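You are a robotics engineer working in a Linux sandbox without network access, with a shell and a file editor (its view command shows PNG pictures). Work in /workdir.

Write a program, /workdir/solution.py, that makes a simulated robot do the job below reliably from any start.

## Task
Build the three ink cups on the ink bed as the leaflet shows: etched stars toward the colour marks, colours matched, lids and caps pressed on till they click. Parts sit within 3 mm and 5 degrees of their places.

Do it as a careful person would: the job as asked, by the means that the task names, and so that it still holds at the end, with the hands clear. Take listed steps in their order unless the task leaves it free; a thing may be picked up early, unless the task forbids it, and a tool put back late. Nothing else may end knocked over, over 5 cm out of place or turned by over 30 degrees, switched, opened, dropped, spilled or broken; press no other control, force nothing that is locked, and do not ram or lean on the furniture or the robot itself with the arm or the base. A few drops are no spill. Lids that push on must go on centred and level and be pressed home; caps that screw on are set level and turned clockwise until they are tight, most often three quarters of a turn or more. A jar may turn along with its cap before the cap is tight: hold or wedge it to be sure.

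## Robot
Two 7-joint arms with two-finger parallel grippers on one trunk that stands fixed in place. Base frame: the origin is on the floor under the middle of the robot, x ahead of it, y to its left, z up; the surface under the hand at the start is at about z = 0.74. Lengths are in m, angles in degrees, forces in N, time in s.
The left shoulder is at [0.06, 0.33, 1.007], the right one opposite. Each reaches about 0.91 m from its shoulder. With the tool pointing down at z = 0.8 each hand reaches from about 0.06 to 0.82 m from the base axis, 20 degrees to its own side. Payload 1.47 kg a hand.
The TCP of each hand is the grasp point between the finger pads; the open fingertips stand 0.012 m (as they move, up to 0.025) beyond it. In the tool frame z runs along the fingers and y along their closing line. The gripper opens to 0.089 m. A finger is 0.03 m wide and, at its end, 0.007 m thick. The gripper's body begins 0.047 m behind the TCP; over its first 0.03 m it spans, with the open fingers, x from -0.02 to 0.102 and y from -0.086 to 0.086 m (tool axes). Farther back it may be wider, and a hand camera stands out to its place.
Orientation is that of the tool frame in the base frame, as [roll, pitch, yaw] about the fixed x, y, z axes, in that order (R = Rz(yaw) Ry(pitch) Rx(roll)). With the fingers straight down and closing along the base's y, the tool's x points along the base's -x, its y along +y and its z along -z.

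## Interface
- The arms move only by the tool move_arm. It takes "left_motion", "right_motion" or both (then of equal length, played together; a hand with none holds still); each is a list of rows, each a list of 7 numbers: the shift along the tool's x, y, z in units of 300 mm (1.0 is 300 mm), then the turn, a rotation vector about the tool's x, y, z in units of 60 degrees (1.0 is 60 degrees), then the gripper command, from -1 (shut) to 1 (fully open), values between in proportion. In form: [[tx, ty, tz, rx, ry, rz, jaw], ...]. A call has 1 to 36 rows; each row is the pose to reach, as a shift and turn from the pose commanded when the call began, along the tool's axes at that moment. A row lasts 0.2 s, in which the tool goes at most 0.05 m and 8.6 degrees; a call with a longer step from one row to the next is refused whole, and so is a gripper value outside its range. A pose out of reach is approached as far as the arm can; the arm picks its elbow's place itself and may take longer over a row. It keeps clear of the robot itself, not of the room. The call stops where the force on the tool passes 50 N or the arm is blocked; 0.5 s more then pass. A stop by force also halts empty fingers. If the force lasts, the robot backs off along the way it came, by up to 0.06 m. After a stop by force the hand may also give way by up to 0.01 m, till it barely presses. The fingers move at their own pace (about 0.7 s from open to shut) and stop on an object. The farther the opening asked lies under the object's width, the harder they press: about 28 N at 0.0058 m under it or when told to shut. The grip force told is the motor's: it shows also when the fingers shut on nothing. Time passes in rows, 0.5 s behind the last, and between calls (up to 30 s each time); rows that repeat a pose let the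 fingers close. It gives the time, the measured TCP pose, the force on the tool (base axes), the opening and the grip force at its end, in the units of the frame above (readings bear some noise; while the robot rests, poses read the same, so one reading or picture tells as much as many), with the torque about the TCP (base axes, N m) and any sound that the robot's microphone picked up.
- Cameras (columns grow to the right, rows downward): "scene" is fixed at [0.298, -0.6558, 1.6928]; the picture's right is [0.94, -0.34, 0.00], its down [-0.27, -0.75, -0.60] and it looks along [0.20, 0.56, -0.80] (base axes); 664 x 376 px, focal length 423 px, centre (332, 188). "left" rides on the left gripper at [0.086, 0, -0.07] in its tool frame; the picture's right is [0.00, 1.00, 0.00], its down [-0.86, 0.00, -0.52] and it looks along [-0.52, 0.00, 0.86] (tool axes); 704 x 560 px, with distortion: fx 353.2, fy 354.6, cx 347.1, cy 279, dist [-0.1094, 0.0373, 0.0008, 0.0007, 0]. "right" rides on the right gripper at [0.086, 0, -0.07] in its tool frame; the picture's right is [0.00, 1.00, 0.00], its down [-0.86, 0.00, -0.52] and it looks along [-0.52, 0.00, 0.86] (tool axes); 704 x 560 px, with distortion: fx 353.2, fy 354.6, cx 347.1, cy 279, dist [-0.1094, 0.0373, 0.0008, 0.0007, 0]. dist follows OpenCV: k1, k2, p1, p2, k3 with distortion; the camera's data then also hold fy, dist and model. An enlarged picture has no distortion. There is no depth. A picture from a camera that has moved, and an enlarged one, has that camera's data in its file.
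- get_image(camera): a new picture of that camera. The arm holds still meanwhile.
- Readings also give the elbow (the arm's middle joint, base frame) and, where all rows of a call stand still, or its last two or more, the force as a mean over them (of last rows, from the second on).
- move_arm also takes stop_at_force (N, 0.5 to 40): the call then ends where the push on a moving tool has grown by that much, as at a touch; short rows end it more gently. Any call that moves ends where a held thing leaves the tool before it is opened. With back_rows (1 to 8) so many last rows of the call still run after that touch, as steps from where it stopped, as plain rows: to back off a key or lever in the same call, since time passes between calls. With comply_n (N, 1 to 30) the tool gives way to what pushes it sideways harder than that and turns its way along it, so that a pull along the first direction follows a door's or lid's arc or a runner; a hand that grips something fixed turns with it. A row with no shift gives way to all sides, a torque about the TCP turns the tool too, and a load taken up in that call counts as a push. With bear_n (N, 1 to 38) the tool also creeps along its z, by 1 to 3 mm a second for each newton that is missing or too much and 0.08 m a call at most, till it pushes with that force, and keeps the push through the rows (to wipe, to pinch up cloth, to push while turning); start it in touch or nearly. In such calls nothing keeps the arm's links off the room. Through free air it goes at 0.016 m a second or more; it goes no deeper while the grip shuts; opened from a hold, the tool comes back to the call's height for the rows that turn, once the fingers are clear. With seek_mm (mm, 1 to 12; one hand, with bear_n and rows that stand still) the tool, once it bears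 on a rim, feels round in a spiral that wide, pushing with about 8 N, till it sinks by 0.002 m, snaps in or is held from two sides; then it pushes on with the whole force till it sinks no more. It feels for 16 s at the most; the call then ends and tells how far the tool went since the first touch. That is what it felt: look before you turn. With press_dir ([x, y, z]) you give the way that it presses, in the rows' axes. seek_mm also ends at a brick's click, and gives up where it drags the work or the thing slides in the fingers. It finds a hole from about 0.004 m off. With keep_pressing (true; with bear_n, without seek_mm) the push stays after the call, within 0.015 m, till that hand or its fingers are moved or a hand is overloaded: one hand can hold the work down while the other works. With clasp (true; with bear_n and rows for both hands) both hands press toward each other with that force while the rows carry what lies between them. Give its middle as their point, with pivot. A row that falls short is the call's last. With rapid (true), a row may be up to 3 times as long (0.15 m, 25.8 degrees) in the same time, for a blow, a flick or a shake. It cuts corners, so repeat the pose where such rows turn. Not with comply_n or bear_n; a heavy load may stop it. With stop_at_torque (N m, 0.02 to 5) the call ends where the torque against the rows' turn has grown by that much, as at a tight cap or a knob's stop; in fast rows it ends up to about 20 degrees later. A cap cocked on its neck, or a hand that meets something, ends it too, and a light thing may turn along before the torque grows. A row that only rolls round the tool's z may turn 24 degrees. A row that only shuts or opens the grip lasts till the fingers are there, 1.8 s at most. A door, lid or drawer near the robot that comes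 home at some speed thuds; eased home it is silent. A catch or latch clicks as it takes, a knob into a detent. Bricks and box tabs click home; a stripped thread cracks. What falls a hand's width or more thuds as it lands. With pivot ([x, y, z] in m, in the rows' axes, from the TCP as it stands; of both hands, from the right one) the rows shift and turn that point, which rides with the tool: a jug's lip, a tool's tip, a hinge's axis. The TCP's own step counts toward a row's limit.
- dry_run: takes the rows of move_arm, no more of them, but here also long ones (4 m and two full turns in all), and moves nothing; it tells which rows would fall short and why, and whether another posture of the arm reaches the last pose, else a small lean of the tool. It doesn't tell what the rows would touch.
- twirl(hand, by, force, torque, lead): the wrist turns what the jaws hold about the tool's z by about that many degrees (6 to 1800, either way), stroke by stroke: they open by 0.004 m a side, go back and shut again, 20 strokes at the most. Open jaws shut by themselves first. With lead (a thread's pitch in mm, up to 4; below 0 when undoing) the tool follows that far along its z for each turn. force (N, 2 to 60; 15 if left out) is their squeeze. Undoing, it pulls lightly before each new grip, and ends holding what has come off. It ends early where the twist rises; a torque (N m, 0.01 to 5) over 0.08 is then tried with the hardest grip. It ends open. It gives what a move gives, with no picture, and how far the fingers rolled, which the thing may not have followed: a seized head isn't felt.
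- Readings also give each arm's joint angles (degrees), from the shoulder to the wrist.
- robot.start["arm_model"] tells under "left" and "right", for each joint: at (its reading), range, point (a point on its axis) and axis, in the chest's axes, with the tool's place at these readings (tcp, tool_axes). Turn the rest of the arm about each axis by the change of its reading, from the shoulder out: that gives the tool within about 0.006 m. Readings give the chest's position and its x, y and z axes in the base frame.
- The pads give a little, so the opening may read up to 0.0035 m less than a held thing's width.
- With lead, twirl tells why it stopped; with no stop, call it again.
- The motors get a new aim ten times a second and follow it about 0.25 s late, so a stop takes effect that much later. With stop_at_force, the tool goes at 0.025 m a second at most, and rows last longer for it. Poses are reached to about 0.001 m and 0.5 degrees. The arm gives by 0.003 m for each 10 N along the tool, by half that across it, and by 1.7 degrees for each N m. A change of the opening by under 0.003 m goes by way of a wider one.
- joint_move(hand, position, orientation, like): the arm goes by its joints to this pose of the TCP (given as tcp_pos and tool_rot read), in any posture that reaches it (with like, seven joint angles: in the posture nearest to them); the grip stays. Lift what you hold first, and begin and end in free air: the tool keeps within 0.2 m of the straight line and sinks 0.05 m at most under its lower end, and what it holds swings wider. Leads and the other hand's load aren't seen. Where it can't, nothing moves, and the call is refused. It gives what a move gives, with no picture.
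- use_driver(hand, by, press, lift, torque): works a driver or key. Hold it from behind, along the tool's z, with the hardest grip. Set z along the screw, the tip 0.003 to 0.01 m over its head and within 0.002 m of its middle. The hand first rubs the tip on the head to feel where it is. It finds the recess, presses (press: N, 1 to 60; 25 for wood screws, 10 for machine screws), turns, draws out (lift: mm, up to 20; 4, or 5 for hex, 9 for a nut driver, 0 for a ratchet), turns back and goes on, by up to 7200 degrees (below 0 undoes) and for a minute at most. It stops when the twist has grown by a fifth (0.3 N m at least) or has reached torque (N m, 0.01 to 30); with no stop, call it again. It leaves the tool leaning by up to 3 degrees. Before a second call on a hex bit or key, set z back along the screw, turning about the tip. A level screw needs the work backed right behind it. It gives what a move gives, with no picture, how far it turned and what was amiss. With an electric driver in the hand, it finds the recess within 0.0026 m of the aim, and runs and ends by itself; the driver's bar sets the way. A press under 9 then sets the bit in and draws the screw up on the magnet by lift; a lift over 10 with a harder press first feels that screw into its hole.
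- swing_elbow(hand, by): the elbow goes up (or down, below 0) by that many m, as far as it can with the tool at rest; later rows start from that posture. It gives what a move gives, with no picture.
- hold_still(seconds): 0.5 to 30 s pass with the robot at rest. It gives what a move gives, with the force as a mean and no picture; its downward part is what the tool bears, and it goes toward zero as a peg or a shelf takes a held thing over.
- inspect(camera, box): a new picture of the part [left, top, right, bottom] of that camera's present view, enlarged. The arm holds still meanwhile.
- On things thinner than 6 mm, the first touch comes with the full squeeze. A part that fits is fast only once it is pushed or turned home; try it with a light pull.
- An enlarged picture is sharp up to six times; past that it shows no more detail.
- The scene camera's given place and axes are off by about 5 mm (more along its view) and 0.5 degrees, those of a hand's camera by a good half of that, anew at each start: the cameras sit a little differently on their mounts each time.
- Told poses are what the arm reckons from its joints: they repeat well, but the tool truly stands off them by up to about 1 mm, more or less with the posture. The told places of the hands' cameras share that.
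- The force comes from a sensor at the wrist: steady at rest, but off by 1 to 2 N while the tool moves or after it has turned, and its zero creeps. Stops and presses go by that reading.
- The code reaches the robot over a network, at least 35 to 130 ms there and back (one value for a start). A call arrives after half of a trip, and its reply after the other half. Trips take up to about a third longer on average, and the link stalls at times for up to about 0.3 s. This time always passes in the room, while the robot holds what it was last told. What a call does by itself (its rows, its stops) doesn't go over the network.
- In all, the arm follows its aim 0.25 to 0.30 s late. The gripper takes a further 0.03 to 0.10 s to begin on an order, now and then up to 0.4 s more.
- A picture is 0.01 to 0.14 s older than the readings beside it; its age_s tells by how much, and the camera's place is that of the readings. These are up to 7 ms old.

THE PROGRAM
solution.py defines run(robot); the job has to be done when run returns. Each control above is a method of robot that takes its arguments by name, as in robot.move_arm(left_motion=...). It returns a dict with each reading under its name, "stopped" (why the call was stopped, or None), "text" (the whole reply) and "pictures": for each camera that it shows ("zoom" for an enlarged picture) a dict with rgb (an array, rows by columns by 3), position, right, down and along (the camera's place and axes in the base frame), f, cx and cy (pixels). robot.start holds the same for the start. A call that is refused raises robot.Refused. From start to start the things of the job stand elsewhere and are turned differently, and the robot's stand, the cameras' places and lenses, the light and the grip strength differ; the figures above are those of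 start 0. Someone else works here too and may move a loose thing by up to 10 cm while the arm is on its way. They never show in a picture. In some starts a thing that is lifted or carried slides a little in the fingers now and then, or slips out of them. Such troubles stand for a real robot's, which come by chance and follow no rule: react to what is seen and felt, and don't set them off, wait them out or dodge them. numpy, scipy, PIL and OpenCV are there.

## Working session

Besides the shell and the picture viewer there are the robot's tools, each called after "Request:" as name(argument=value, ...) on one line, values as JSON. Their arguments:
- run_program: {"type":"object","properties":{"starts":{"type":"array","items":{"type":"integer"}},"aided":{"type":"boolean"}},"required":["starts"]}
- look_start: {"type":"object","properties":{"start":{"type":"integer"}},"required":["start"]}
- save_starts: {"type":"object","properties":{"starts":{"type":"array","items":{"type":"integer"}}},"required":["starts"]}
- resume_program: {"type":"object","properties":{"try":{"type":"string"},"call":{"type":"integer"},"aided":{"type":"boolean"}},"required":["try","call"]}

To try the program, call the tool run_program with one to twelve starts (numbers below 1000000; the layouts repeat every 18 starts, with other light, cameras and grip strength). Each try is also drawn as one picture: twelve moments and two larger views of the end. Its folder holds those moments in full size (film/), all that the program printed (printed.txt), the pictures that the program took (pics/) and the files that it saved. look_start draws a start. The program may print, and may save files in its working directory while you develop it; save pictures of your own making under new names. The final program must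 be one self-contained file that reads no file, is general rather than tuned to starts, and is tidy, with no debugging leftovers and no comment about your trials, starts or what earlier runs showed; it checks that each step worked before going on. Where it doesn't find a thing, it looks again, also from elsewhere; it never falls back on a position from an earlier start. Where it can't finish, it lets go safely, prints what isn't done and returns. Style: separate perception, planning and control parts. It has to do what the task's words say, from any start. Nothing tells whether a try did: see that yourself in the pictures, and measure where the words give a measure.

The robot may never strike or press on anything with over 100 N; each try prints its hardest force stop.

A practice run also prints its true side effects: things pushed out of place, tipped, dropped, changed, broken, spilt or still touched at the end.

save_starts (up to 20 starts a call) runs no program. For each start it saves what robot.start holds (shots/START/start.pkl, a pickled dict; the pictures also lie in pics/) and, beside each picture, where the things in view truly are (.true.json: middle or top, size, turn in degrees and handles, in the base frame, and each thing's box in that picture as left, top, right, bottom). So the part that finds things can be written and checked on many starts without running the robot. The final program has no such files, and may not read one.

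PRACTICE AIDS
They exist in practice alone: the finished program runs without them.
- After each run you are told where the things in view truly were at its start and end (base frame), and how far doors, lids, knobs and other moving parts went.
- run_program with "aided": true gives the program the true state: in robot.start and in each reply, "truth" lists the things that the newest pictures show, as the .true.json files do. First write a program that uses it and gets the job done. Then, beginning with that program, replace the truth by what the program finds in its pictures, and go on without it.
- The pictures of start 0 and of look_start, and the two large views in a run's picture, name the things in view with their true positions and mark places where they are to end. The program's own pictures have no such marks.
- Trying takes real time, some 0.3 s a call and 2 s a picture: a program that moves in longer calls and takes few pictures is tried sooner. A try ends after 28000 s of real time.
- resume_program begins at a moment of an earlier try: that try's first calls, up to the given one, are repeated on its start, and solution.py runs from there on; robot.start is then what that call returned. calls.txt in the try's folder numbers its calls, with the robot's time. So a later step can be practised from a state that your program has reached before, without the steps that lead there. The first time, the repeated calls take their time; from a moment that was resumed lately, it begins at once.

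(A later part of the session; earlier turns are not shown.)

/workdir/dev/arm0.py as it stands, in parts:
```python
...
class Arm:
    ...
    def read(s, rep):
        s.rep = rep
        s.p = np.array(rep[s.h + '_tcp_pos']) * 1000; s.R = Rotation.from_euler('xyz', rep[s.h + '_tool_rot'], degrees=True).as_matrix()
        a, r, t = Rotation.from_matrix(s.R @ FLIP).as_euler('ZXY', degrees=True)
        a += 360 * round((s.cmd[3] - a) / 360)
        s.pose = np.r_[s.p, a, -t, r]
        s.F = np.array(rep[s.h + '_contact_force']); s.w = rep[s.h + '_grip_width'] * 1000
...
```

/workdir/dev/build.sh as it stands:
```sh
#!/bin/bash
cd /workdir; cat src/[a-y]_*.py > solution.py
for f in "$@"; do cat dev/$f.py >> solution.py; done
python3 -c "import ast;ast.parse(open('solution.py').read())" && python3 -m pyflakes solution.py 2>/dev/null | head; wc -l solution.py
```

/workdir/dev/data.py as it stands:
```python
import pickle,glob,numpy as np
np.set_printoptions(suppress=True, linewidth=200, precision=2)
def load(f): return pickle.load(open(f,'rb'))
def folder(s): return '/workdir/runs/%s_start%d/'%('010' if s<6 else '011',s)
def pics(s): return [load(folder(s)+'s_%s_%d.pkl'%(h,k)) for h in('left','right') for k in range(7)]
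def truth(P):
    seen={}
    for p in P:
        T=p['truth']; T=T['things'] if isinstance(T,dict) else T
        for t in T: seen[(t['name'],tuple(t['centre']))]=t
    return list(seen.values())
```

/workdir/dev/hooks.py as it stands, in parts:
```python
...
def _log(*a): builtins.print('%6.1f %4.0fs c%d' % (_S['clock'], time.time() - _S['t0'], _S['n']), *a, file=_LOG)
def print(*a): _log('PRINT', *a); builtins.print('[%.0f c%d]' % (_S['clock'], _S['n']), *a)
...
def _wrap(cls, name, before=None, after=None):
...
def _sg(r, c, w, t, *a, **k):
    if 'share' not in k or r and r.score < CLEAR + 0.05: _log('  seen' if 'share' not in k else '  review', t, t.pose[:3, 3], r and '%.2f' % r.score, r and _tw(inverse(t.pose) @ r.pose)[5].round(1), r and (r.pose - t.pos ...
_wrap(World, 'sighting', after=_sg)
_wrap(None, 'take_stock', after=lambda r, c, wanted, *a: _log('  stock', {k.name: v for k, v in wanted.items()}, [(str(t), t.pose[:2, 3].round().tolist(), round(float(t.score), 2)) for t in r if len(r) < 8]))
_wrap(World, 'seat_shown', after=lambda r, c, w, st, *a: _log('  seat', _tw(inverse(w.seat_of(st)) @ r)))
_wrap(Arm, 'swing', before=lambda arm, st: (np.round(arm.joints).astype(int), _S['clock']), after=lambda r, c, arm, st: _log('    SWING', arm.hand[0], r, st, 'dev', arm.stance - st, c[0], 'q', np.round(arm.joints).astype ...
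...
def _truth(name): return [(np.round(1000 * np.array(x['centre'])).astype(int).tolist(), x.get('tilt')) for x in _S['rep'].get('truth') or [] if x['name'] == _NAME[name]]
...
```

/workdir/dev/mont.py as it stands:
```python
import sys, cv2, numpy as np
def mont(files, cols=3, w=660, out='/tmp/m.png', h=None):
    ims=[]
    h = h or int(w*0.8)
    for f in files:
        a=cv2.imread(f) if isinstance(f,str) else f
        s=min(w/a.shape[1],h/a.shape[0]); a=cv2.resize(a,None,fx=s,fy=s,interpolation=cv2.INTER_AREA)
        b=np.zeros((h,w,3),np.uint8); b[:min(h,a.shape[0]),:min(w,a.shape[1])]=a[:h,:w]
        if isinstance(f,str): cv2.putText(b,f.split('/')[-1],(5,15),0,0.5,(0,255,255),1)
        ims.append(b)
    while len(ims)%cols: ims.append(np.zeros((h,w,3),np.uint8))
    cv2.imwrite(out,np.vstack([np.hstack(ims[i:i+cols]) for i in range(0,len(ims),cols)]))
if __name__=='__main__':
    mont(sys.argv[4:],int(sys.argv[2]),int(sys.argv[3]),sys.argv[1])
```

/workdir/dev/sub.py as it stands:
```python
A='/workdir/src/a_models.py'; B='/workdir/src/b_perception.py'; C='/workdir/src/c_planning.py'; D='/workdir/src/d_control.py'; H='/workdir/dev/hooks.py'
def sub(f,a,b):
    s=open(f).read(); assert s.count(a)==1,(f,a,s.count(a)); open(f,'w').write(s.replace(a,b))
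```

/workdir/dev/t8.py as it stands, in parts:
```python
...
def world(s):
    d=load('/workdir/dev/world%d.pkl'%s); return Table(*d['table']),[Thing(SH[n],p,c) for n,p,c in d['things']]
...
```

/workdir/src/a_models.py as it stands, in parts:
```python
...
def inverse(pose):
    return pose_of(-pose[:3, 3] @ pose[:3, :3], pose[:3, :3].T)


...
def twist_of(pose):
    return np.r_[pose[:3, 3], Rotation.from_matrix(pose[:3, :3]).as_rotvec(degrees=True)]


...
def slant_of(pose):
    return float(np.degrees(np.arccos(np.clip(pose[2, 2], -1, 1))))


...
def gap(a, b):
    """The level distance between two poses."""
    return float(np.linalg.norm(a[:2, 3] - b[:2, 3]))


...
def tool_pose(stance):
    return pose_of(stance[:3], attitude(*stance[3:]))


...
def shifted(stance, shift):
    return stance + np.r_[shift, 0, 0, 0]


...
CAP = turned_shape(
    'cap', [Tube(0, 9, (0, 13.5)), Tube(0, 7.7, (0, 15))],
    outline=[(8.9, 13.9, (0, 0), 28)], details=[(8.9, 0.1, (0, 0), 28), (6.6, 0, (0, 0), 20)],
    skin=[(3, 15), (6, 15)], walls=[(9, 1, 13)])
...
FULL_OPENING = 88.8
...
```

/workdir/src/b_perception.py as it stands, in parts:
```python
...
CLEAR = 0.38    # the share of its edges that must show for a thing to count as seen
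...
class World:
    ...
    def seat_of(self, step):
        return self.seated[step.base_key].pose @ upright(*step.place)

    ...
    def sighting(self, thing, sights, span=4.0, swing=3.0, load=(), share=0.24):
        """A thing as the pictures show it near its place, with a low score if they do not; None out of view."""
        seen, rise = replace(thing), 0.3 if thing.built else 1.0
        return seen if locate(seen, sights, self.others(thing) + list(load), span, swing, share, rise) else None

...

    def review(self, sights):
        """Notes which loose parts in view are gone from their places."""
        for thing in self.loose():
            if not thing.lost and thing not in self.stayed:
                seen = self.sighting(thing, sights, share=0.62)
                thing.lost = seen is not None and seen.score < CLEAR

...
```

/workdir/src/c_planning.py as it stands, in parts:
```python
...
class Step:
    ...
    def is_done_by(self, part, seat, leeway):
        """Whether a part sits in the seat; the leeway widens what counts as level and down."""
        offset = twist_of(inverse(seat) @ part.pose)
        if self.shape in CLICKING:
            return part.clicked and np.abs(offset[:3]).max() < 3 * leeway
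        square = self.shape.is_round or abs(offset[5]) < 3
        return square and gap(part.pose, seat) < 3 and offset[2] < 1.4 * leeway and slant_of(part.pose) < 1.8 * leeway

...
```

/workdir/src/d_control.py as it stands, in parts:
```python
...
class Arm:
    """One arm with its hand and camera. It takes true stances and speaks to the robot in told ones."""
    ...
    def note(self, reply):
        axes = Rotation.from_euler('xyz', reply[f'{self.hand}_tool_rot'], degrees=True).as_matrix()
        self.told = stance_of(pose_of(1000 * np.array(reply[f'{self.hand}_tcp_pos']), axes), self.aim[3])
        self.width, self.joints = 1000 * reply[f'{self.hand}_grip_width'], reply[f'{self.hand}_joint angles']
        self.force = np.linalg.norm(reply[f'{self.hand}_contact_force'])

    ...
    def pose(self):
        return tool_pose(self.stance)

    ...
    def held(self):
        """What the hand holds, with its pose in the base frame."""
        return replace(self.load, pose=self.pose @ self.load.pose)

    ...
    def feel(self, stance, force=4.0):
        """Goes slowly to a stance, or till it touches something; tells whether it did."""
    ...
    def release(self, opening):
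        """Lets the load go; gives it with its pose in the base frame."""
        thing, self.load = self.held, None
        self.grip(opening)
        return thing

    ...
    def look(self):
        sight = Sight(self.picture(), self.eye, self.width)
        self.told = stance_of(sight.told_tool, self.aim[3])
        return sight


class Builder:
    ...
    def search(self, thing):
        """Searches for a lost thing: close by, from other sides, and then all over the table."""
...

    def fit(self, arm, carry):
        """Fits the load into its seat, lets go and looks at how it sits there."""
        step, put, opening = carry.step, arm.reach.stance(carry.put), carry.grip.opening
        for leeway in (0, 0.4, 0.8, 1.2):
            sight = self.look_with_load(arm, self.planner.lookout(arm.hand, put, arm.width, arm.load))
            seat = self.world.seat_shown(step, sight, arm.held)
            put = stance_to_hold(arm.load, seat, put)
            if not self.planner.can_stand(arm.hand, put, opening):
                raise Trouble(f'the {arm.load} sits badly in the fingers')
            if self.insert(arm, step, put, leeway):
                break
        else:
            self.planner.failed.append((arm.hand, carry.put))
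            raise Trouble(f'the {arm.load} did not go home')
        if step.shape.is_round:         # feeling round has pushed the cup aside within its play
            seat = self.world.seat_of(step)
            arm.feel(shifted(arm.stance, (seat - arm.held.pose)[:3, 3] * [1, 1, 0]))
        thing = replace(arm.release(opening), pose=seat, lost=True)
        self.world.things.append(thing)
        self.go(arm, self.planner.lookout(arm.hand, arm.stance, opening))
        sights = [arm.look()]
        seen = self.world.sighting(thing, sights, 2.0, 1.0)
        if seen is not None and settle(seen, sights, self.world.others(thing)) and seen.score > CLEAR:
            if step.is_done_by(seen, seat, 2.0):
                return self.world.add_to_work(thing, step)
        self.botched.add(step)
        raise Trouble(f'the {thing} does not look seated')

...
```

```bash
cd /workdir/dev; cat > /tmp/e.py <<'EOF'
from sub import *
sub(D, '''        if step.shape.is_round:         # feeling round has pushed the cup aside within its play
            seat = self.world.seat_of(step)
            arm.feel(shifted(arm.stance, (seat - arm.held.pose)[:3, 3] * [1, 1, 0]))
        thing = replace(arm.release(opening), pose=seat, lost=True)
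''', '''        if step.shape is CAP:
            self.centre(arm, self.world.seated[step.base_key])
        seat = self.world.seat_of(step)
        thing = replace(arm.release(opening), pose=seat, lost=True)
''')
sub(D, '''        seen = self.world.sighting(thing, sights, 2.0, 1.0)''', '''        seen = self.world.sighting(thing, sights, 3.0, 1.0)''')
sub(D, '''    def fit(self, arm, carry):''', '''    def centre(self, arm, lid):
        """Eases a finished cup, which the hand holds by its cap, back to the middle of its play."""
        for _ in range(3):
            drift = self.world.drift(lid, arm.look(), arm.held)
            if np.linalg.norm(drift) < 1.0 or arm.feel(shifted(arm.stance, -drift)):
                break

    def fit(self, arm, carry):''')
sub(B, '''    def review(self, sights):''', '''    def drift(self, thing, sight, load):
        """How far a built thing stands aside of its place on the bed, as far as one picture shows both."""
        bed, seen = (self.sighting(one, [sight], 3.0, 0.5, [load], share=0.08) for one in (self.bed, thing))
        if bed is None or seen is None or min(bed.score, seen.score) < CLEAR:
            return np.zeros(3)
        return (seen.pose - bed.pose @ inverse(self.bed.pose) @ thing.pose)[:3, 3] * [1, 1, 0]

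    def review(self, sights):''')
sub(C, '''gap(part.pose, seat) < 3 and''', '''gap(part.pose, seat) < 4 and''')
sub(H, '''_wrap(World, 'seat_shown',''', '''_wrap(World, 'drift', after=lambda r, c, w, t, *a: _log('  DRIFT', r, [p for p, _ in _truth('lid') if abs(p[1] - t.pose[1, 3]) < 9]))
_wrap(World, 'seat_shown',''')
sub(H, '''if 'share' not in k or r and''', '''if k.get('share', 0) < 0.5 or r and''')
EOF
PYTHONPATH=. python3 /tmp/e.py; ./build.sh hooks; cd ..; grep -n 'cap' runs/026_start14/log.txt | grep take | cut -c1-120;  grep -n 'cap' runs/026_start7/log.txt | grep take | cut -c1-120; for s in 6 8 16; do echo == $s; grep -E -B9 -A9 'sits badly|not look seated' runs/026_start$s/log.txt | grep -E 'INSERTED|SITS|FIND|seen|PRINT|take|held|seat' | sed -E 's/ +/ /g; s/q \[[^]]*\] //' | cut -c1-250; done
```

```text
2294 solution.py
471: 625.3  900s c313   take cap [ 729.8 -291.1  738.4] right cost 3.1 pick [ 726.1 -291.4  768.2    4.7   10.     0. ] 
496: 656.5  959s c329   take cap [ 716.9 -425.7  738.4] right cost 2.4 pick [ 713.2 -425.5  768.2   -3.6   10.     0. ] 
521: 689.7 1011s c345   take cap [ 842.  -358.2  738.4] right cost 4.3 pick [ 840.6 -358.2  769.6   -1.9   20.     0. ] 
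481: 644.2  925s c320   take cap [ 469.9 -284.3  739.6] right cost 3.1 pick [ 466.2 -284.5  769.3    2.7   10.     0. ] 
504: 669.4  961s c334   take cap [ 599.2 -351.6  739.6] right cost 2.3 pick [ 595.4 -351.6  769.3   -0.1   10.    -0. ] 
529: 699.1 1008s c350   take cap [ 823.2 -215.3  739.6] right cost 3.7 pick [ 821.9 -215.4  770.7    6.8   20.     0. ] 
== 6
 422.7 568s c196 seen yellow barrel [752.1 343.1 739.6] 0.67 -0.0 [ 0.7 -0.5]
 436.6 584s c201 held yellow barrel False 0.13 [ 0.2 0. -3. -0. 7.3 -0. ]
 436.6 584s c201 held yellow barrel True 0.69 [-0.8 -0. 12.9 0.1 36.2 0. ]
 436.6 584s c201 seat [ 0.2 -0.6 0. 0. -0. -0.1]
 436.6 584s c201 PRINT Trying again: the yellow barrel sits badly in the fingers.
 441.2 592s c203 held yellow barrel True 0.69 [ 0. -0. -0. 0. -0. -0.]
 445.7 600s c206 take yellow barrel [ 400.8 -119.9 739.6] right cost 0.5 pick [ 400.8 -119.9 784.2 33.7 0. -0. ] put [670.1 -87.9 816.2 23.1 -0. 0. ] the barrel of the right cup slant 0 -> 0 w50
== 8
 304.6 442s c146 INSERTED ring True off [ 0.7 0.4 1.3 -0.2 0.1 0. ] lean 0 (1.4, 1.3) dt 6.5
 309.2 447s c151 seen ring [ 669. -100. 764.9] 0.63 0.0 [-1.8 -0.1]
 309.2 447s c151 SITS ring False [-2. -0. 1.1 1. 4. -0. ] score 0.80 2.0
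 309.2 447s c151 PRINT Trying again: the ring does not look seated.
 320.1 464s c157 FIND ring from [ 669. -100. 771.4] at [ 668. -100.3 773. ] slant 4 score 0.69 6s [([669, -100, 774], 5), ([669, -188, 772], 0), ([450, 427, 746], 0)]
 320.1 464s c157 SITS ring False [-1.5 -0.3 1.6 0.2 4.1 -0. ] score 0.76 1.0
== 16
 570.3 800s c255 INSERTED core True off [ 0.6 -0. 0.1 -0.1 0.2 0. ] lean 28 (0.1, 0.1) dt 7.8
 573.7 806s c259 seen core [ 670.3 -188.5 773.1] 0.77 0.0 [-0.6 -1.3]
 573.7 806s c259 SITS core False [ 1.2 -1.9 3.7 -0.7 -1. 0. ] score 0.78 2.0
 573.7 806s c259 PRINT Trying again: the core does not look seated.
 584.2 827s c265 FIND core from [ 670.3 -188.5 800.1] at [ 670.4 -189.8 801.6] slant 1 score 0.84 6s [([672, -102, 801], 0), ([670, -189, 801], 0), ([672, -13, 801], 0)]
 584.2 827s c265 SITS core False [-0. -1.1 1.5 0.4 0.3 -0. ] score 0.57 1.0
```

```bash
cd /workdir/dev; cat > /tmp/e.py <<'EOF'
from sub import *
sub(C, '''        return square and gap(part.pose, seat) < 4 and offset[2] < 1.4 * leeway and slant_of(part.pose) < 1.8 * leeway
''', '''        down = offset[2] < leeway * (0.8 + min(self.catch, 7) / 5)
        return square and down and gap(part.pose, seat) < 4 and slant_of(part.pose) < 1.8 * leeway
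''')
EOF
PYTHONPATH=. python3 /tmp/e.py; ./build.sh hooks; cat > slips.py <<'EOF'
import sys,glob,re,numpy as np
for d in sorted(sum((glob.glob('/workdir/runs/%s*'%a) for a in sys.argv[1:]),[])):
    L=open(d+'/log.txt').read().split('\n')
    for i,l in enumerate(L):
        if 'SLIP' in l:
            tk=[x for x in L[:i] if '  take ' in x][-1]; pick=np.array(re.search(r'pick \[([^]]*)\]',tk).group(1).split(),float)
            st=np.array(re.search(r'\[([^]]*)\]',l).group(1).split(),float); f=[x for x in L[i:] if 'FIND' in x][:1]
            print(d[-11:].replace('_start','/'),l.split('SLIP')[1].split()[0],'rows',l.split()[4],re.search(r'dt[0-9.]+',l).group(0),'went %.0f up %.0f'%(np.hypot(*(st-pick)[:2]),st[2]-pick[2]),re.sub(r' +',' ',re.sub(r'\d+s \[.*','',f[0].split('from')[1])) if f else '')
EOF
python3 slips.py 025 026
```

```text
2295 solution.py
/025/1 plate rows 19 dt2.9 went 137 up 29  [501.3 116.6 762.2] at [449.7 149.4 744.4] slant 0 score 0.83 
/025/1 frame rows 25 dt4.9 went 78 up 76  [576.8 94.5 820.1] at [538.8 106. 749.4] slant 0 score 0.93 
/025/1 barrel rows 18 dt2.9 went 133 up 26  [756.1 243.1 775.4] at [800.1 256.1 760.9] slant 0 score 0.75 
/025/2 ring rows 19 dt3.0 went 116 up 19  [751.8 84.1 761. ] at [749.6 102.4 746.4] slant 0 score 0.83 
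/025/2 barrel rows 4 dt2.1 went 232 up 28  [564.3 136.9 776. ] at [556.4 120.9 761.4] slant 0 score 0.66 
/025/2 barrel rows 22 dt4.7 went 219 up 57  [617. -44.9 812.5] at [611.3 -22.7 786.5] slant 0 score 0.49 
/025/3 cap rows 32 dt3.7 went 141 up 13  [ 582.2 -281.3 759.6] at [ 615.8 -334.9 746.7] slant 0 score 0.87 
/025/4 plate rows 25 dt3.1 went 130 up 18  [401.4 242.4 762.1] at [376.1 293.3 744. ] slant 0 score 0.77 
026/13 plate rows 6 dt2.8 went 427 up 31  [648.3 0.2 781.6] at [647.1 -0.6 764.2] slant 0 score 0.80 
026/17 barrel rows 20 dt3.7 went 121 up 49  [603.9 121.7 807.7] at [543.9 191.9 764.4] slant 90 score 0.69 
026/17 lid rows 33 dt7.2 went 385 up 73  [757.9 -92.5 799.5] at [ 765.1 -114.6 754.5] slant 0 score 0.81 
/026/6 plate rows 26 dt3.3 went 83 up 19  [555.5 264.4 762.4] at [573. 294.5 744.6] slant 0 score 0.80 
/026/6 plate rows 26 dt7.4 went 221 up 105  [650.3 88.1 798.4] at [650.2 74.7 762.7] slant 4 score 0.67 
```

```bash
cd /workdir/dev; cat > drops.py <<'EOF'


# ---- practice: forced drops ----
_rng = np.random.default_rng(int(time.time() * 1000) % 100000); _D = {'left': 5, 'fresh': False}
def _fresh(r, c, b, carry): _D['fresh'] = _D['left'] > 0 and _rng.random() < 0.27
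_wrap(Builder, 'take', after=_fresh)
_send3 = Arm.send
def _send4(arm, path, **o):
    if _D['fresh'] and arm.load is not None and len(path) > 5 and not o:
        _D['fresh'] = False; _D['left'] -= 1
        k = int(_rng.integers(3, min(len(path), 24))); start = arm.aim; path = path[:k + 1] + [path[min(k + 1, len(path) - 1)]] * 5
        rows = [[*(twist_of(inverse(tool_pose(start)) @ tool_pose(s)) / np.repeat((300, 60), 3)).tolist(), float(2 * (arm.width + 7) / FULL_OPENING - 1) if k - 1 <= i <= k + 2 else -1.0] for i, s in enumerate(path)]
        reply = arm.robot.move_arm(**{f'{arm.hand}_motion': rows}); arm.aim = path[-1]; arm.note(reply); arm.aim = arm.told
        _log('    FORCED', arm.stance, k, reply['stopped'])
        return _send3(arm, [arm.aim] * 4)
    return _send3(arm, path, **o)
Arm.send = _send4
EOF
./build.sh hooks drops
```

```text
2312 solution.py
```

Request:
run_program(starts=[18,19,20,21,22,23,24,25], aided=true)

```text
start 18: the program ran to its end; ended at 924 s after 452 calls; force stops 0; side effects: none; picture: runs/027_start18/film.png
truly, at the start (base frame, m): etched plate middle [0.513, 0.462, 0.745], turned 113.0 degrees; etched plate middle [0.483, 0.337, 0.745], turned 61.0 degrees; etched plate middle [0.438, 0.101, 0.745], turned -124.0 degrees; cup frame middle [0.797, -0.166, 0.75], turned 90.0 degrees; doctor ring middle [0.83, 0.184, 0.746], turned -160.0 degrees; doctor ring middle [0.918, 0.402, 0.746], turned 39.0 degrees; doctor ring middle [0.774, 0.279, 0.746], turned 115.0 degrees; cup barrel middle [0.766, 0.07, 0.761], turned -151.0 degrees; cup barrel middle [0.559, 0.205, 0.761], turned 109.0 degrees; cup barrel middle [0.629, 0.288, 0.761], turned 113.0 degrees; magnet core middle [0.429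, -0.125, 0.767], turned 79.0 degrees; magnet core middle [0.554, 0.058, 0.767], turned -145.0 degrees; magnet core middle [0.368, -0.271, 0.767], turned -131.0 degrees; cup lid middle [0.491, -0.249, 0.755], turned -110.0 degrees; cup lid middle [0.703, -0.474, 0.755], turned -33.0 degrees; cup lid middle [0.595, -0.387, 0.755], turned 125.0 degrees
truly, at the end (base frame, m): etched plate middle [0.65, 0.088, 0.761], turned -90.0 degrees; etched plate middle [0.65, 0.0, 0.761], turned -90.0 degrees; etched plate middle [0.65, -0.088, 0.761], turned -90.0 degrees; cup frame middle [0.673, 0.001, 0.777], turned -90.0 degrees; doctor ring middle [0.671, 0.0, 0.772], turned -150.0 degrees; doctor ring middle [0.669, 0.088, 0.772], turned 11.0 degrees; doctor ring middle [0.669, -0.087, 0.772], turned 105.0 degrees; cup barrel middle [0.669, 0.087, 0.793], turned -152.0 degrees; cup barrel middle [0.671, -0.001, 0.793], turned 97.0 degrees; cup barrel middle [0.669, -0.087, 0.793], turned 91.0 degrees; magnet core middle [0.671, -0.001, 0.801], turned 79.0 degrees; cup lid middle [0.669, 0.087, 0.824], turned -78.0 degrees; cup lid middle [0.671, -0.001, 0.824], turned 6.0 degrees; cup lid middle [0.669, -0.087, 0.824], turned 146.0 degrees; filler cap middle [0.671, -0.001, 0.841], turned -93.0 degrees; filler cap middle [0.669, 0.087, 0.841], turned 35.0 degrees
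[119 c59] Trying again: the plate slipped out of the fingers.
[150 c73] Trying again: the plate slipped out of the fingers.
[180 c87] Trying again: the plate slipped out of the fingers.
[212 c101] Trying again: the plate slipped out of the fingers.
[546 c259] Trying again: the blue barrel slipped out of the fingers.
[924 c452] All three ink cups are built.

start 19: the program ran to its end; ended at 624 s after 270 calls; force stops 0; side effects: none; picture: runs/027_start19/film.png
truly, at the start (base frame, m): etched plate middle [0.417, 0.17, 0.745], turned -126.0 degrees; etched plate middle [0.832, 0.488, 0.745], turned -20.0 degrees; etched plate middle [0.553, 0.031, 0.745], turned -75.0 degrees; cup frame middle [0.833, -0.076, 0.75], turned 72.0 degrees; doctor ring middle [0.688, 0.488, 0.746], turned -35.0 degrees; doctor ring middle [0.741, 0.231, 0.746], turned -78.0 degrees; doctor ring middle [0.539, 0.429, 0.746], turned 174.0 degrees; cup barrel middle [0.833, 0.285, 0.761], turned -124.0 degrees; cup barrel middle [0.744, 0.308, 0.761], turned 20.0 degrees; cup barrel middle [0.853, 0.175, 0.761], turned 9.0 degrees; magnet core middle [0.688, -0.414, 0.767], turned 80.0 degrees; magnet core middle [0.561, -0.065, 0.767], turned -28.0 degrees; magnet core middle [0.471, -0.179, 0.767], turned -64.0 degrees; cup lid middle [0.525, -0.265, 0.755], turned -165.0 degrees; cup lid middle [0.677, -0.288, 0.755], turned 141.0 degrees; cup lid middle [0.689, -0.507, 0.755], turned -105.0 degrees
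truly, at the end (base frame, m): etched plate middle [0.7, 0.001, 0.761], turned -90.0 degrees; etched plate middle [0.7, 0.088, 0.761], turned -90.0 degrees; etched plate middle [0.7, -0.087, 0.761], turned -90.0 degrees; cup frame middle [0.724, 0.001, 0.777], turned -90.0 degrees; doctor ring middle [0.72, 0.089, 0.772], turned -44.0 degrees; cup barrel middle [0.72, 0.089, 0.793], turned -141.0 degrees; cup barrel middle [0.72, 0.0, 0.793], turned -5.0 degrees; cup barrel middle [0.72, -0.089, 0.793], turned -15.0 degrees; magnet core middle [0.688, -0.414, 0.767], turned 80.0 degrees; magnet core middle [0.719, 0.089, 0.801], turned -1.0 degrees; magnet core middle [0.471, -0.179, 0.767], turned -64.0 degrees; cup lid middle [0.525, -0.265, 0.755], turned -165.0 degrees; cup lid middle [0.677, -0.288, 0.755], turned 141.0 degrees; cup lid middle [0.689, -0.507, 0.755], turned -105.0 degrees; filler cap middle [0.717, -0.215, 0.747], turned -82.0 degrees; filler cap middle [0.756, -0.528, 0.747], turned -89.0 degrees
[465 c228] Trying again: the core slipped out of the fingers.
[591 c269] Stopped: the core was not found again.
[624 c270] Not done: the core of the left cup, the core of the middle cup, the core of the right cup, the lid of the left cup, the lid of the middle cup, the lid of the right cup, the cap of the left cup, the cap of the middle cup, the cap of the right cup.

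start 20: the program ran to its end; ended at 879 s after 356 calls; force stops 0; side effects: none; picture: runs/027_start20/film.png
truly, at the start (base frame, m): etched plate middle [0.425, 0.365, 0.745], turned -173.0 degrees; etched plate middle [0.643, 0.206, 0.745], turned -154.0 degrees; etched plate middle [0.519, 0.083, 0.745], turned -12.0 degrees; cup frame middle [0.801, -0.131, 0.75], turned -92.0 degrees; doctor ring middle [0.744, 0.157, 0.746], turned 28.0 degrees; doctor ring middle [0.89, 0.328, 0.746], turned 42.0 degrees; doctor ring middle [0.535, 0.377, 0.746], turned 101.0 degrees; cup barrel middle [0.872, 0.209, 0.761], turned 57.0 degrees; cup barrel middle [0.62, 0.431, 0.761], turned 122.0 degrees; cup barrel middle [0.704, 0.321, 0.761], turned -73.0 degrees; magnet core middle [0.563, -0.321, 0.767], turned 41.0 degrees; magnet core middle [0.557, -0.131, 0.767], turned -85.0 degrees; magnet core middle [0.651, -0.336, 0.767], turned 92.0 degrees; cup lid middle [0.656, -0.425, 0.755], turned 20.0 degrees; cup lid middle [0.465, -0.102, 0.755], turned 11.0 degrees; cup lid middle [0.511, -0.56, 0.755], turned -148.0 degrees
truly, at the end (base frame, m): etched plate middle [0.65, -0.012, 0.761], turned -90.0 degrees; etched plate middle [0.65, -0.1, 0.761], turned -91.0 degrees; etched plate middle [0.65, -0.188, 0.761], turned -90.0 degrees; cup frame middle [0.674, -0.101, 0.777], turned -90.0 degrees; doctor ring middle [0.67, -0.1, 0.772], turned 39.0 degrees; doctor ring middle [0.671, -0.014, 0.772], turned 34.0 degrees; cup barrel middle [0.671, -0.014, 0.793], turned 44.0 degrees; cup barrel middle [0.67, -0.1, 0.793], turned 88.0 degrees; cup barrel middle [0.669, -0.188, 0.793], turned -117.0 degrees; magnet core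 middle [0.67, -0.187, 0.801], turned 42.0 degrees; magnet core middle [0.672, -0.014, 0.801], turned -82.0 degrees; magnet core middle [0.671, -0.1, 0.801], turned 118.0 degrees; cup lid middle [0.656, -0.425, 0.755], turned 20.0 degrees; cup lid middle [0.465, -0.102, 0.755], turned 11.0 degrees; cup lid middle [0.511, -0.56, 0.755], turned -148.0 degrees
[230 c109] Trying again: the fingers did not shut on the frame.
[377 c169] Trying again: the ring slipped out of the fingers.
[722 c313] Trying again: the core slipped out of the fingers.
[846 c355] Stopped: the core was not found again.
[879 c356] Not done: the core of the right cup, the lid of the left cup, the lid of the middle cup, the lid of the right cup, the cap of the left cup, the cap of the middle cup, the cap of the right cup.

start 21: the program ran to its end; ended at 1001 s after 472 calls; force stops 0; side effects: none; picture: runs/027_start21/film.png
truly, at the start (base frame, m): etched plate middle [0.577, 0.529, 0.745], turned 124.0 degrees; etched plate middle [0.481, 0.379, 0.745], turned 67.0 degrees; etched plate middle [0.407, 0.172, 0.745], turned -169.0 degrees; cup frame middle [0.798, 0.103, 0.75], turned -90.0 degrees; doctor ring middle [0.538, 0.197, 0.746], turned 20.0 degrees; doctor ring middle [0.633, 0.385, 0.746], turned 7.0 degrees; doctor ring middle [0.9, 0.456, 0.746], turned 166.0 degrees; cup barrel middle [0.726, 0.575, 0.761], turned 57.0 degrees; cup barrel middle [0.733, 0.378, 0.761], turned -117.0 degrees; cup barrel middle [0.813, 0.315, 0.761], turned -10.0 degrees; magnet core middle [0.632, -0.126, 0.767], turned 119.0 degrees; magnet core middle [0.709, -0.124, 0.767], turned -154.0 degrees; magnet core middle [0.737, -0.295, 0.767], turned 8.0 degrees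; cup lid middle [0.526, -0.087, 0.755], turned 12.0 degrees; cup lid middle [0.791, -0.113, 0.755], turned 88.0 degrees; cup lid middle [0.521, -0.179, 0.755], turned -21.0 degrees
truly, at the end (base frame, m): etched plate middle [0.65, 0.1, 0.761], turned -90.0 degrees; etched plate middle [0.65, 0.189, 0.761], turned -90.0 degrees; etched plate middle [0.65, 0.012, 0.761], turned -90.0 degrees; cup frame middle [0.673, 0.1, 0.777], turned -90.0 degrees; doctor ring middle [0.669, 0.012, 0.772], turned 19.0 degrees; doctor ring middle [0.671, 0.1, 0.772], turned 6.0 degrees; doctor ring middle [0.67, 0.188, 0.772], turned 127.0 degrees; cup barrel middle [0.671, 0.188, 0.793], turned 27.0 degrees; cup barrel middle [0.67, 0.099, 0.793], turned -141.0 degrees; cup barrel middle [0.67, 0.013, 0.793], turned -37.0 degrees; cup lid middle [0.671, 0.188, 0.824], turned 27.0 degrees; cup lid middle [0.67, 0.099, 0.824], turned 107.0 degrees; cup lid middle [0.67, 0.013, 0.824], turned -4.0 degrees; filler cap middle [0.67, 0.013, 0.841], turned 11.0 degrees; filler cap middle [0.671, 0.188, 0.841], turned -155.0 degrees; filler cap middle [0.67, 0.099, 0.841], turned -176.0 degrees
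[163 c79] Trying again: the plate slipped out of the fingers.
[201 c93] Trying again: the plate slipped out of the fingers.
[236 c107] Trying again: the plate slipped out of the fingers.
[296 c135] Trying again: the plate slipped out of the fingers.
[333 c149] Trying again: the plate slipped out of the fingers.
[1000 c472] All three ink cups are built.

start 22: the program ran to its end; ended at 1048 s after 489 calls; force stops 0; side effects: none; picture: runs/027_start22/film.png
truly, at the start (base frame, m): etched plate middle [0.604, 0.379, 0.745], turned -84.0 degrees; etched plate middle [0.369, 0.308, 0.745], turned -79.0 degrees; etched plate middle [0.386, 0.15, 0.745], turned -66.0 degrees; cup frame middle [0.785, -0.166, 0.75], turned -86.0 degrees; doctor ring middle [0.594, 0.124, 0.746], turned 6.0 degrees; doctor ring middle [0.608, 0.261, 0.746], turned -150.0 degrees; doctor ring middle [0.842, 0.286, 0.746], turned -180.0 degrees; cup barrel middle [0.522, -0.053, 0.761], turned 174.0 degrees; cup barrel middle [0.829, 0.424, 0.761], turned 156.0 degrees; cup barrel middle [0.861, 0.155, 0.761], turned -149.0 degrees; magnet core middle [0.559, -0.227, 0.767], turned -8.0 degrees; magnet core middle [0.456, -0.342, 0.767], turned -10.0 degrees; magnet core middle [0.429, -0.557, 0.767], turned -112.0 degrees; cup lid middle [0.551, -0.393, 0.755], turned -86.0 degrees; cup lid middle [0.478, -0.138, 0.755], turned -91.0 degrees; cup lid middle [0.727, -0.471, 0.755], turned 166.0 degrees
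truly, at the end (base frame, m): etched plate middle [0.65, -0.1, 0.761], turned -90.0 degrees; etched plate middle [0.65, -0.012, 0.761], turned -89.0 degrees; etched plate middle [0.65, -0.188, 0.761], turned -90.0 degrees; cup frame middle [0.673, -0.1, 0.777], turned -90.0 degrees; doctor ring middle [0.669, -0.189, 0.772], turned -27.0 degrees; doctor ring middle [0.669, -0.101, 0.772], turned 129.0 degrees; doctor ring middle [0.669, -0.012, 0.772], turned 171.0 degrees; cup barrel middle [0.668, -0.013, 0.793], turned 169.0 degrees; cup barrel middle [0.668, -0.101, 0.793], turned 113.0 degrees; cup barrel middle [0.669, -0.189, 0.793], turned 119.0 degrees; magnet core middle [0.668, -0.013, 0.801], turned 8.0 degrees; cup lid middle [0.668, -0.013, 0.824], turned -55.0 degrees; cup lid middle [0.668, -0.101, 0.824], turned -101.0 degrees; cup lid middle [0.669, -0.189, 0.824], turned -177.0 degrees; filler cap middle [0.668, -0.013, 0.841], turned -85.0 degrees
[156 c76] Trying again: the plate slipped out of the fingers.
[284 c133] Trying again: the plate slipped out of the fingers.
[462 c212] Trying again: the ring slipped out of the fingers.
[500 c227] Trying again: the ring slipped out of the fingers.
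[618 c279] Trying again: the yellow barrel slipped out of the fingers.
[1048 c489] All three ink cups are built.

start 23: the program ran to its end; ended at 1063 s after 460 calls; force stops 0; side effects: none; picture: runs/027_start23/film.png
truly, at the start (base frame, m): etched plate middle [0.583, 0.344, 0.745], turned -171.0 degrees; etched plate middle [0.577, 0.164, 0.745], turned 113.0 degrees; etched plate middle [0.367, 0.159, 0.745], turned -168.0 degrees; cup frame middle [0.798, -0.1, 0.75], turned -90.0 degrees; doctor ring middle [0.662, 0.294, 0.746], turned -96.0 degrees; doctor ring middle [0.755, 0.353, 0.746], turned 14.0 degrees; doctor ring middle [0.767, 0.173, 0.746], turned 32.0 degrees; cup barrel middle [0.388, 0.291, 0.761], turned 26.0 degrees; cup barrel middle [0.743, 0.272, 0.761], turned 151.0 degrees; cup barrel middle [0.535, 0.011, 0.761], turned -13.0 degrees; magnet core middle [0.605, -0.459, 0.767], turned 80.0 degrees; magnet core middle [0.704, -0.552, 0.767], turned -89.0 degrees; magnet core middle [0.472, -0.181, 0.767], turned 87.0 degrees; cup lid middle [0.796, -0.349, 0.755], turned -150.0 degrees; cup lid middle [0.525, -0.107, 0.755], turned -16.0 degrees; cup lid middle [0.44, -0.397, 0.755], turned 73.0 degrees
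truly, at the end (base frame, m): etched plate middle [0.65, -0.1, 0.761], turned -90.0 degrees; etched plate middle [0.65, -0.188, 0.761], turned -90.0 degrees; etched plate middle [0.65, -0.012, 0.761], turned -90.0 degrees; cup frame middle [0.673, -0.1, 0.777], turned -90.0 degrees; doctor ring middle [0.669, -0.187, 0.772], turned -136.0 degrees; cup barrel middle [0.67, -0.011, 0.793], turned -99.0 degrees; cup barrel middle [0.67, -0.099, 0.793], turned 125.0 degrees; cup barrel middle [0.67, -0.187, 0.793], turned -27.0 degrees; cup lid middle [0.67, -0.011, 0.824], turned -118.0 degrees; cup lid middle [0.67, -0.099, 0.824], turned -15.0 degrees; cup lid middle [0.67, -0.187, 0.824], turned 86.0 degrees; filler cap middle [0.67, -0.099, 0.841], turned 169.0 degrees; filler cap middle [0.67, -0.011, 0.841], turned -89.0 degrees; filler cap middle [0.67, -0.187, 0.841], turned -44.0 degrees
[604 c287] Trying again: the blue lid slipped out of the fingers.
[1062 c460] All three ink cups are built.

start 24: the program ran to its end; ended at 316 s after 118 calls; force stops 0; side effects: none; picture: runs/027_start24/film.png
truly, at the start (base frame, m): etched plate middle [0.39, 0.419, 0.745], turned -6.0 degrees; etched plate middle [0.579, 0.305, 0.745], turned 85.0 degrees; etched plate middle [0.461, 0.15, 0.745], turned -153.0 degrees; cup frame middle [0.771, 0.019, 0.75], turned -91.0 degrees; doctor ring middle [0.428, 0.308, 0.746], turned -175.0 degrees; doctor ring middle [0.678, 0.345, 0.746], turned 94.0 degrees; doctor ring middle [0.745, 0.484, 0.746], turned 51.0 degrees; cup barrel middle [0.838, 0.405, 0.761], turned -161.0 degrees; cup barrel middle [0.714, 0.232, 0.761], turned -127.0 degrees; cup barrel middle [0.752, 0.343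, 0.761], turned 17.0 degrees; magnet core middle [0.452, 0.007, 0.767], turned 45.0 degrees; magnet core middle [0.516, -0.186, 0.767], turned 1.0 degrees; magnet core middle [0.736, -0.254, 0.767], turned -170.0 degrees; cup lid middle [0.602, -0.49, 0.755], turned 164.0 degrees; cup lid middle [0.84, -0.287, 0.755], turned -86.0 degrees; cup lid middle [0.642, -0.373, 0.755], turned 74.0 degrees
truly, at the end (base frame, m): etched plate middle [0.444, 0.336, 0.756], turned -22.0 degrees; etched plate middle [0.579, 0.305, 0.745], turned 85.0 degrees; etched plate middle [0.65, -0.088, 0.761], turned -90.0 degrees; cup frame middle [0.771, 0.019, 0.75], turned -91.0 degrees; doctor ring middle [0.428, 0.307, 0.747], turned -176.0 degrees; doctor ring middle [0.678, 0.345, 0.746], turned 94.0 degrees; doctor ring middle [0.745, 0.484, 0.746], turned 51.0 degrees; cup barrel middle [0.838, 0.405, 0.761], turned -161.0 degrees; cup barrel middle [0.714, 0.232, 0.761], turned -127.0 degrees; cup barrel middle [0.752, 0.343, 0.761], turned 17.0 degrees; magnet core middle [0.452, 0.007, 0.767], turned 45.0 degrees; magnet core middle [0.516, -0.186, 0.767], turned 1.0 degrees; magnet core middle [0.736, -0.254, 0.767], turned -170.0 degrees; cup lid middle [0.602, -0.49, 0.755], turned 164.0 degrees; cup lid middle [0.84, -0.287, 0.755], turned -86.0 degrees; cup lid middle [0.642, -0.373, 0.755], turned 74.0 degrees
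[158 c76] Trying again: the plate slipped out of the fingers.
[283 c117] Stopped: the plate was not found again.
[316 c118] Not done: the plate of the left cup, the plate of the middle cup, the frame, the ring of the left cup, the ring of the middle cup, the ring of the right cup, the barrel of the left cup, the barrel of the middle cup, the barrel of the right cup, the core of the left cup, the core of the middle cup, the core of the right cup, the lid of the left cup, the lid of the middle cup, the lid of the right cup, the cap of the left cup, the cap of the middle cup, the cap of the right cup.

start 25: the program ran to its end; ended at 686 s after 271 calls; force stops 0; side effects: none; picture: runs/027_start25/film.png
truly, at the start (base frame, m): etched plate middle [0.426, 0.309, 0.745], turned 28.0 degrees; etched plate middle [0.562, 0.294, 0.745], turned 107.0 degrees; etched plate middle [0.685, 0.527, 0.745], turned -15.0 degrees; cup frame middle [0.798, 0.0, 0.75], turned -90.0 degrees; doctor ring middle [0.448, 0.094, 0.746], turned -118.0 degrees; doctor ring middle [0.63, 0.392, 0.746], turned -95.0 degrees; doctor ring middle [0.517, 0.462, 0.746], turned 19.0 degrees; cup barrel middle [0.814, 0.201, 0.761], turned 15.0 degrees; cup barrel middle [0.749, 0.336, 0.761], turned -111.0 degrees; cup barrel middle [0.928, 0.345, 0.761], turned 4.0 degrees; magnet core middle [0.65, -0.473, 0.767], turned -46.0 degrees; magnet core middle [0.702, -0.358, 0.767], turned -48.0 degrees; magnet core middle [0.7, -0.233, 0.767], turned 16.0 degrees; cup lid middle [0.364, -0.383, 0.755], turned -5.0 degrees; cup lid middle [0.439, -0.198, 0.755], turned 158.0 degrees; cup lid middle [0.904, -0.413, 0.755], turned 79.0 degrees
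truly, at the end (base frame, m): etched plate middle [0.65, 0.0, 0.761], turned -90.0 degrees; etched plate middle [0.65, 0.088, 0.761], turned -89.0 degrees; etched plate middle [0.65, -0.088, 0.761], turned -90.0 degrees; cup frame middle [0.673, 0.001, 0.777], turned -90.0 degrees; doctor ring middle [0.671, 0.0, 0.772], turned -102.0 degrees; doctor ring middle [0.671, 0.089, 0.772], turned -14.0 degrees; cup barrel middle [0.814, 0.201, 0.761], turned 15.0 degrees; cup barrel middle [0.749, 0.336, 0.761], turned -111.0 degrees; cup barrel middle [0.67, -0.087, 0.793], turned -39.0 degrees; magnet core middle [0.65, -0.473, 0.767], turned -46.0 degrees; magnet core middle [0.702, -0.358, 0.767], turned -48.0 degrees; magnet core middle [0.7, -0.233, 0.767], turned 16.0 degrees; cup lid middle [0.364, -0.383, 0.755], turned -5.0 degrees; cup lid middle [0.439, -0.198, 0.755], turned 158.0 degrees; cup lid middle [0.904, -0.413, 0.755], turned 79.0 degrees; filler cap middle [0.47, -0.284, 0.747], turned 162.0 degrees
[184 c87] Trying again: the fingers did not shut on the plate.
[297 c134] Trying again: the ring slipped out of the fingers.
[330 c147] Trying again: the ring slipped out of the fingers.
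[376 c160] Trying again: the ring slipped out of the fingers.
[528 c228] Trying again: the yellow barrel slipped out of the fingers.
[653 c270] Stopped: the yellow barrel was not found again.
[686 c271] Not done: the barrel of the left cup, the barrel of the middle cup, the barrel of the right cup, the core of the left cup, the core of the middle cup, the core of the right cup, the lid of the left cup, the lid of the middle cup, the lid of the right cup, the cap of the left cup, the cap of the middle cup, the cap of the right cup.
```

```bash
cd /workdir; for s in 19 20 24 25; do echo == $s; tac runs/027_start$s/log.txt | sed '/FORCED/q' | tac | grep -E 'FORCED|FIND|SLIP|picture|review|SITS' | sed -E 's/^ *[0-9.]+ +[0-9]+s //; s/ +/ /g; s/q \[[^]]*\] //' | awk '/picture/{printf "p%s ",$3; next}{print}' | cut -c1-260; done; grep -h DRIFT runs/027_start{18,21,22,23}/log.txt | cut -c14-90; cat dev/v.py; cat dev/lib.py
```

```text
== 19
c227 FORCED [706.5 93.4 927.7 -21.8 10. 0.1] 16 None
c228 l 4 [706.5 93.4 927.7 -21.8 10. 0.1] dev [0. 0. 0.] w0.0 F [0.2 0. 0. ] e1199 dt1.5 SLIP core [([0.688, -0.414, 0.767], 0), ([0.719, 0.089, 0.801], 0), ([0.471, -0.179, 0.767], 0)]
p54 p55 p56 c234 FIND core from [709.8 92.2 885.3] LOST 37s [([688, -414, 767], 0), ([719, 89, 801], 0), ([471, -179, 767], 0)]
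p57 p58 p59 p60 c242 FIND core from [709.8 92.2 885.3] LOST 54s [([688, -414, 767], 0), ([719, 89, 801], 0), ([471, -179, 767], 0)]
p61 p62 p63 p64 p65 p66 p67 p68 p69 p70 p71 p72 c269 FIND core from [709.8 92.2 885.3] LOST 262s [([688, -414, 767], 0), ([719, 89, 801], 0), ([471, -179, 767], 0)]
== 20
c312 FORCED [ 669.9 -188.5 925.2 15.4 -0.1 0.1] 14 None
c313 r 4 [ 669.9 -188.5 925.2 15.4 -0.1 0.1] dev [0. 0. 0.] w0.0 F [-0.2 0.1 0. ] e1224 dt1.4 SLIP core [([0.67, -0.187, 0.801], 0), ([0.672, -0.014, 0.801], 0), ([0.671, -0.1, 0.801], 0)]
p72 p73 p74 c319 FIND core from [ 669.7 -188.5 885. ] LOST 53s [([670, -187, 801], 0), ([672, -14, 801], 0), ([671, -100, 801], 0)]
p75 p76 p77 p78 c327 FIND core from [ 669.7 -188.5 885. ] LOST 78s [([670, -187, 801], 0), ([672, -14, 801], 0), ([671, -100, 801], 0)]
p79 p80 p81 p82 p83 p84 p85 p86 p87 p88 p89 p90 c355 FIND core from [ 669.7 -188.5 885. ] LOST 183s [([670, -187, 801], 0), ([672, -14, 801], 0), ([671, -100, 801], 0)]
== 24
c75 FORCED [481.5 273. 793.5 54.9 0.1 0.1] 7 None
c76 l 4 [481.5 272.9 793.5 54.9 0.1 0.1] dev [ 0. -0.1 0. ] w0.0 F [-0.2 0.5 -0.4] e1286 dt1.4 SLIP plate [([0.444, 0.336, 0.756], 12), ([0.579, 0.305, 0.745], 0), ([0.65, -0.088, 0.761], 0)]
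p23 p24 p25 c83 review ring [427.7 307.1 739.6] 0.20 -0.0 [ 1.1 -1. ]
c83 FIND ring from [427.7 307.1 746.1] LOST 8s [([428, 307, 747], 0), ([678, 345, 746], 0), ([745, 484, 746], 0)]
c83 FIND plate from [481.2 272.6 774.9] LOST 23s [([444, 336, 756], 12), ([579, 305, 745], 0), ([650, -88, 761], 0)]
p26 p27 p28 p29 c91 FIND ring from [427.7 307.1 746.1] LOST 12s [([428, 307, 747], 0), ([678, 345, 746], 0), ([745, 484, 746], 0)]
c91 FIND plate from [481.2 272.6 774.9] LOST 31s [([444, 336, 756], 12), ([579, 305, 745], 0), ([650, -88, 761], 0)]
p30 p31 p32 p33 p34 p35 p36 p37 p38 p39 p40 p41 c117 FIND plate from [481.2 272.6 774.9] LOST 182s [([444, 336, 756], 12), ([579, 305, 745], 0), ([650, -88, 761], 0)]
== 25
c227 FORCED [670.8 -87.3 900.7 26.3 0. 0. ] 15 None
c228 r 4 [670.8 -87.3 900.7 26.3 0. 0. ] dev [0. 0. 0.] w0.0 F [ 0. -0.1 0.1] e1190 dt1.5 SLIP barrel [([0.814, 0.201, 0.761], 0), ([0.749, 0.336, 0.761], 0), ([0.67, -0.087, 0.793], 0)]
p59 p60 p61 c234 FIND yellow barrel from [670.5 -87.4 877.2] LOST 64s [([814, 201, 761], 0), ([749, 336, 761], 0), ([670, -87, 793], 0)]
p62 p63 p64 p65 c242 FIND yellow barrel from [670.5 -87.4 877.2] LOST 132s [([814, 201, 761], 0), ([749, 336, 761], 0), ([670, -87, 793], 0)]
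p66 p67 p68 p69 p70 p71 p72 p73 p74 p75 p76 p77 c270 FIND yellow barrel from [670.5 -87.4 877.2] LOST 302s [([814, 201, 761], 0), ([749, 336, 761], 0), ([670, -87, 793], 0)]
c411   DRIFT [-0.2  2.1  0. ] [[669, 90, 824]]
c413   DRIFT [0.  0.5 0. ] [[669, 88, 824]]
c429   DRIFT [2.3 1.3 0. ] [[671, 1, 824]]
c431   DRIFT [ 1.7 -0.7  0. ] [[671, -1, 824]]
c433   DRIFT [ 1.7 -0.8  0. ] [[671, -1, 824]]
c448   DRIFT [-0.1  0.8  0. ] [[669, -87, 824]]
c424   DRIFT [ 1.3 -0.2  0. ] [[671, 188, 824]]
c426   DRIFT [ 1.4 -0.2  0. ] [[671, 188, 824]]
c428   DRIFT [ 1.4 -0.2  0. ] [[671, 188, 824]]
c447   DRIFT [ 0.6 -1.   0. ] [[670, 99, 824]]
c449   DRIFT [ 2.1 -0.1  0. ] [[672, 100, 825]]
c451   DRIFT [ 1.4 -0.5 -0. ] [[672, 100, 825]]
c467   DRIFT [-0.7  0.5 -0. ] [[670, 13, 825]]
c442   DRIFT [-1.  -1.1  0. ] [[668, -13, 824]]
c444   DRIFT [-1.  -1.1  0. ] [[668, -13, 824]]
c446   DRIFT [-1.  -1.1  0. ] [[668, -13, 824]]
c461   DRIFT [-1.  -0.6  0. ] [[668, -100, 824]]
c463   DRIFT [-0.9 -1.4  0. ] [[668, -101, 825]]
c465   DRIFT [-0.9 -1.6  0. ] [[669, -101, 824]]
c480   DRIFT [ 0.1 -1.9  0. ] [[670, -190, 825]]
c482   DRIFT [-0.4 -1.8  0. ] [[669, -190, 825]]
c484   DRIFT [-0.5 -1.7  0. ] [[669, -189, 824]]
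c416   DRIFT [0.6 0.4 0. ] [[670, -11, 824]]
c432   DRIFT [-2.7 -0.2 -0. ] [[668, -100, 824]]
c434   DRIFT [-0.4  1.3  0. ] [[670, -99, 824]]
c436   DRIFT [-0.4  1.5  0. ] [[670, -99, 824]]
c451   DRIFT [-0.7  2.6  0. ] [[669, -186, 825]]
c453   DRIFT [-0.3  1.9  0. ] [[670, -187, 824]]
c455   DRIFT [-0.2  1.7  0. ] [[670, -187, 824]]
# v.py run n1 n2 ... : draws the logged pictures with the models
from lib import *
ims=[]
sc=float(sys.argv[2])
for n in sys.argv[3:]:
    s,load,things,d=P(sys.argv[1],int(n))
    if load: fit_held(load,s,6,9)
    all_=[t for t in things if not t.lost]+([load] if load else [])
    im=draw(s,all_,sc,all_); cv2.putText(im,n,(5,20),0,0.7,(0,255,255),2); ims.append(im)
mont(ims,2 if len(ims)>1 else 1,ims[0].shape[1],'/tmp/m.png')
import sys,glob; sys.path.insert(0,'/workdir/dev')
for _f in sorted(glob.glob('/workdir/src/[a-y]_*.py')): exec(compile(open(_f).read(),_f,'exec'),globals())
from data import *
from mont import mont
import time
def eye_of(p):
    h=p['hand']; r=p['rep']; T=pose_of(np.array(r[h+'_tcp_pos'])*1000,Rotation.from_euler('xyz',r[h+'_tool_rot'],degrees=True).as_matrix())
    return Eye(inverse(T)@camera_pose(p))
def sights_of(P,eyes=None):
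    eyes={} if eyes is None else eyes
    for h in {p['hand'] for p in P}-set(eyes):
        Q=[p for p in P if p['hand']==h]; eyes[h]=eye_of(Q[0]); eyes[h].adjust(Q)
    return [Sight(p,eyes[p['hand']],p['rep'][p['hand']+'_grip_width']*1000) for p in P],eyes
def draw(s,things,scale=1,others=(),mask=True,crop=None):
    im=cv2.resize(np.clip(s.image,0,255).astype(np.uint8)[:,:,::-1],None,fx=scale,fy=scale,interpolation=cv2.INTER_CUBIC)
    if mask: cv2.drawContours(im,cv2.findContours(cv2.resize(s.clear,None,fx=scale,fy=scale,interpolation=0),cv2.RETR_LIST,cv2.CHAIN_APPROX_SIMPLE)[0],-1,(255,0,255),1)
    U=[]
    for t in things:
        tr=Trace(s,t,others)
        if not len(tr.edges): continue
        u=(tr.lay(t.pose)[1]+0.5)*scale-0.5; w=tr.match(t.pose,0.4)[3]; U.append(u)
        for a,b in zip(u,w): cv2.circle(im,tuple(int(x*16) for x in a),14,(0,255,0) if b>0.3 else (0,0,255),-1,cv2.LINE_AA,4)
        if crop is None: cv2.putText(im,'%s %.2f'%(t,t.score),tuple(int(x) for x in u.min(0)),0,0.45,(0,255,255),1)
    if crop is not None and U:
        U=np.vstack(U); a=np.maximum(U.min(0)-crop,0).astype(int); b=(U.max(0)+crop).astype(int); im=im[a[1]:b[1],a[0]:b[0]].copy()
        cv2.putText(im,'%.2f'%things[0].score,(2,14),0,0.5,(0,255,255),1)
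    return im

import pickle
SH={s.name:s for s in (BED,PLATE,FRAME,LEAFLET,RING,BARREL,CORE,LID,CAP)}
def rundir(r):
    return r if '/' in str(r) else sorted(glob.glob('/workdir/runs/%s*'%r))[0]
def P(run,n):
    """sight, load thing, world things, raw of a logged picture"""
    d=pickle.load(open('%s/p%03d.pkl'%(rundir(run),n),'rb')); d['rgb']=cv2.imdecode(d['rgb'],1)
    e=Eye(d['eye']['told_mount']); e.__dict__.update(d['eye'])
    s=Sight(d,e,d['width'])
    things=[Thing(SH[t[0]],t[1],t[2],1.0,t[3],t[4]) for t in d['things'] or []]
    load=d['load'] and Thing(SH[d['load'][0]],s.tool@d['load'][1])
    return s,load,things,d
```

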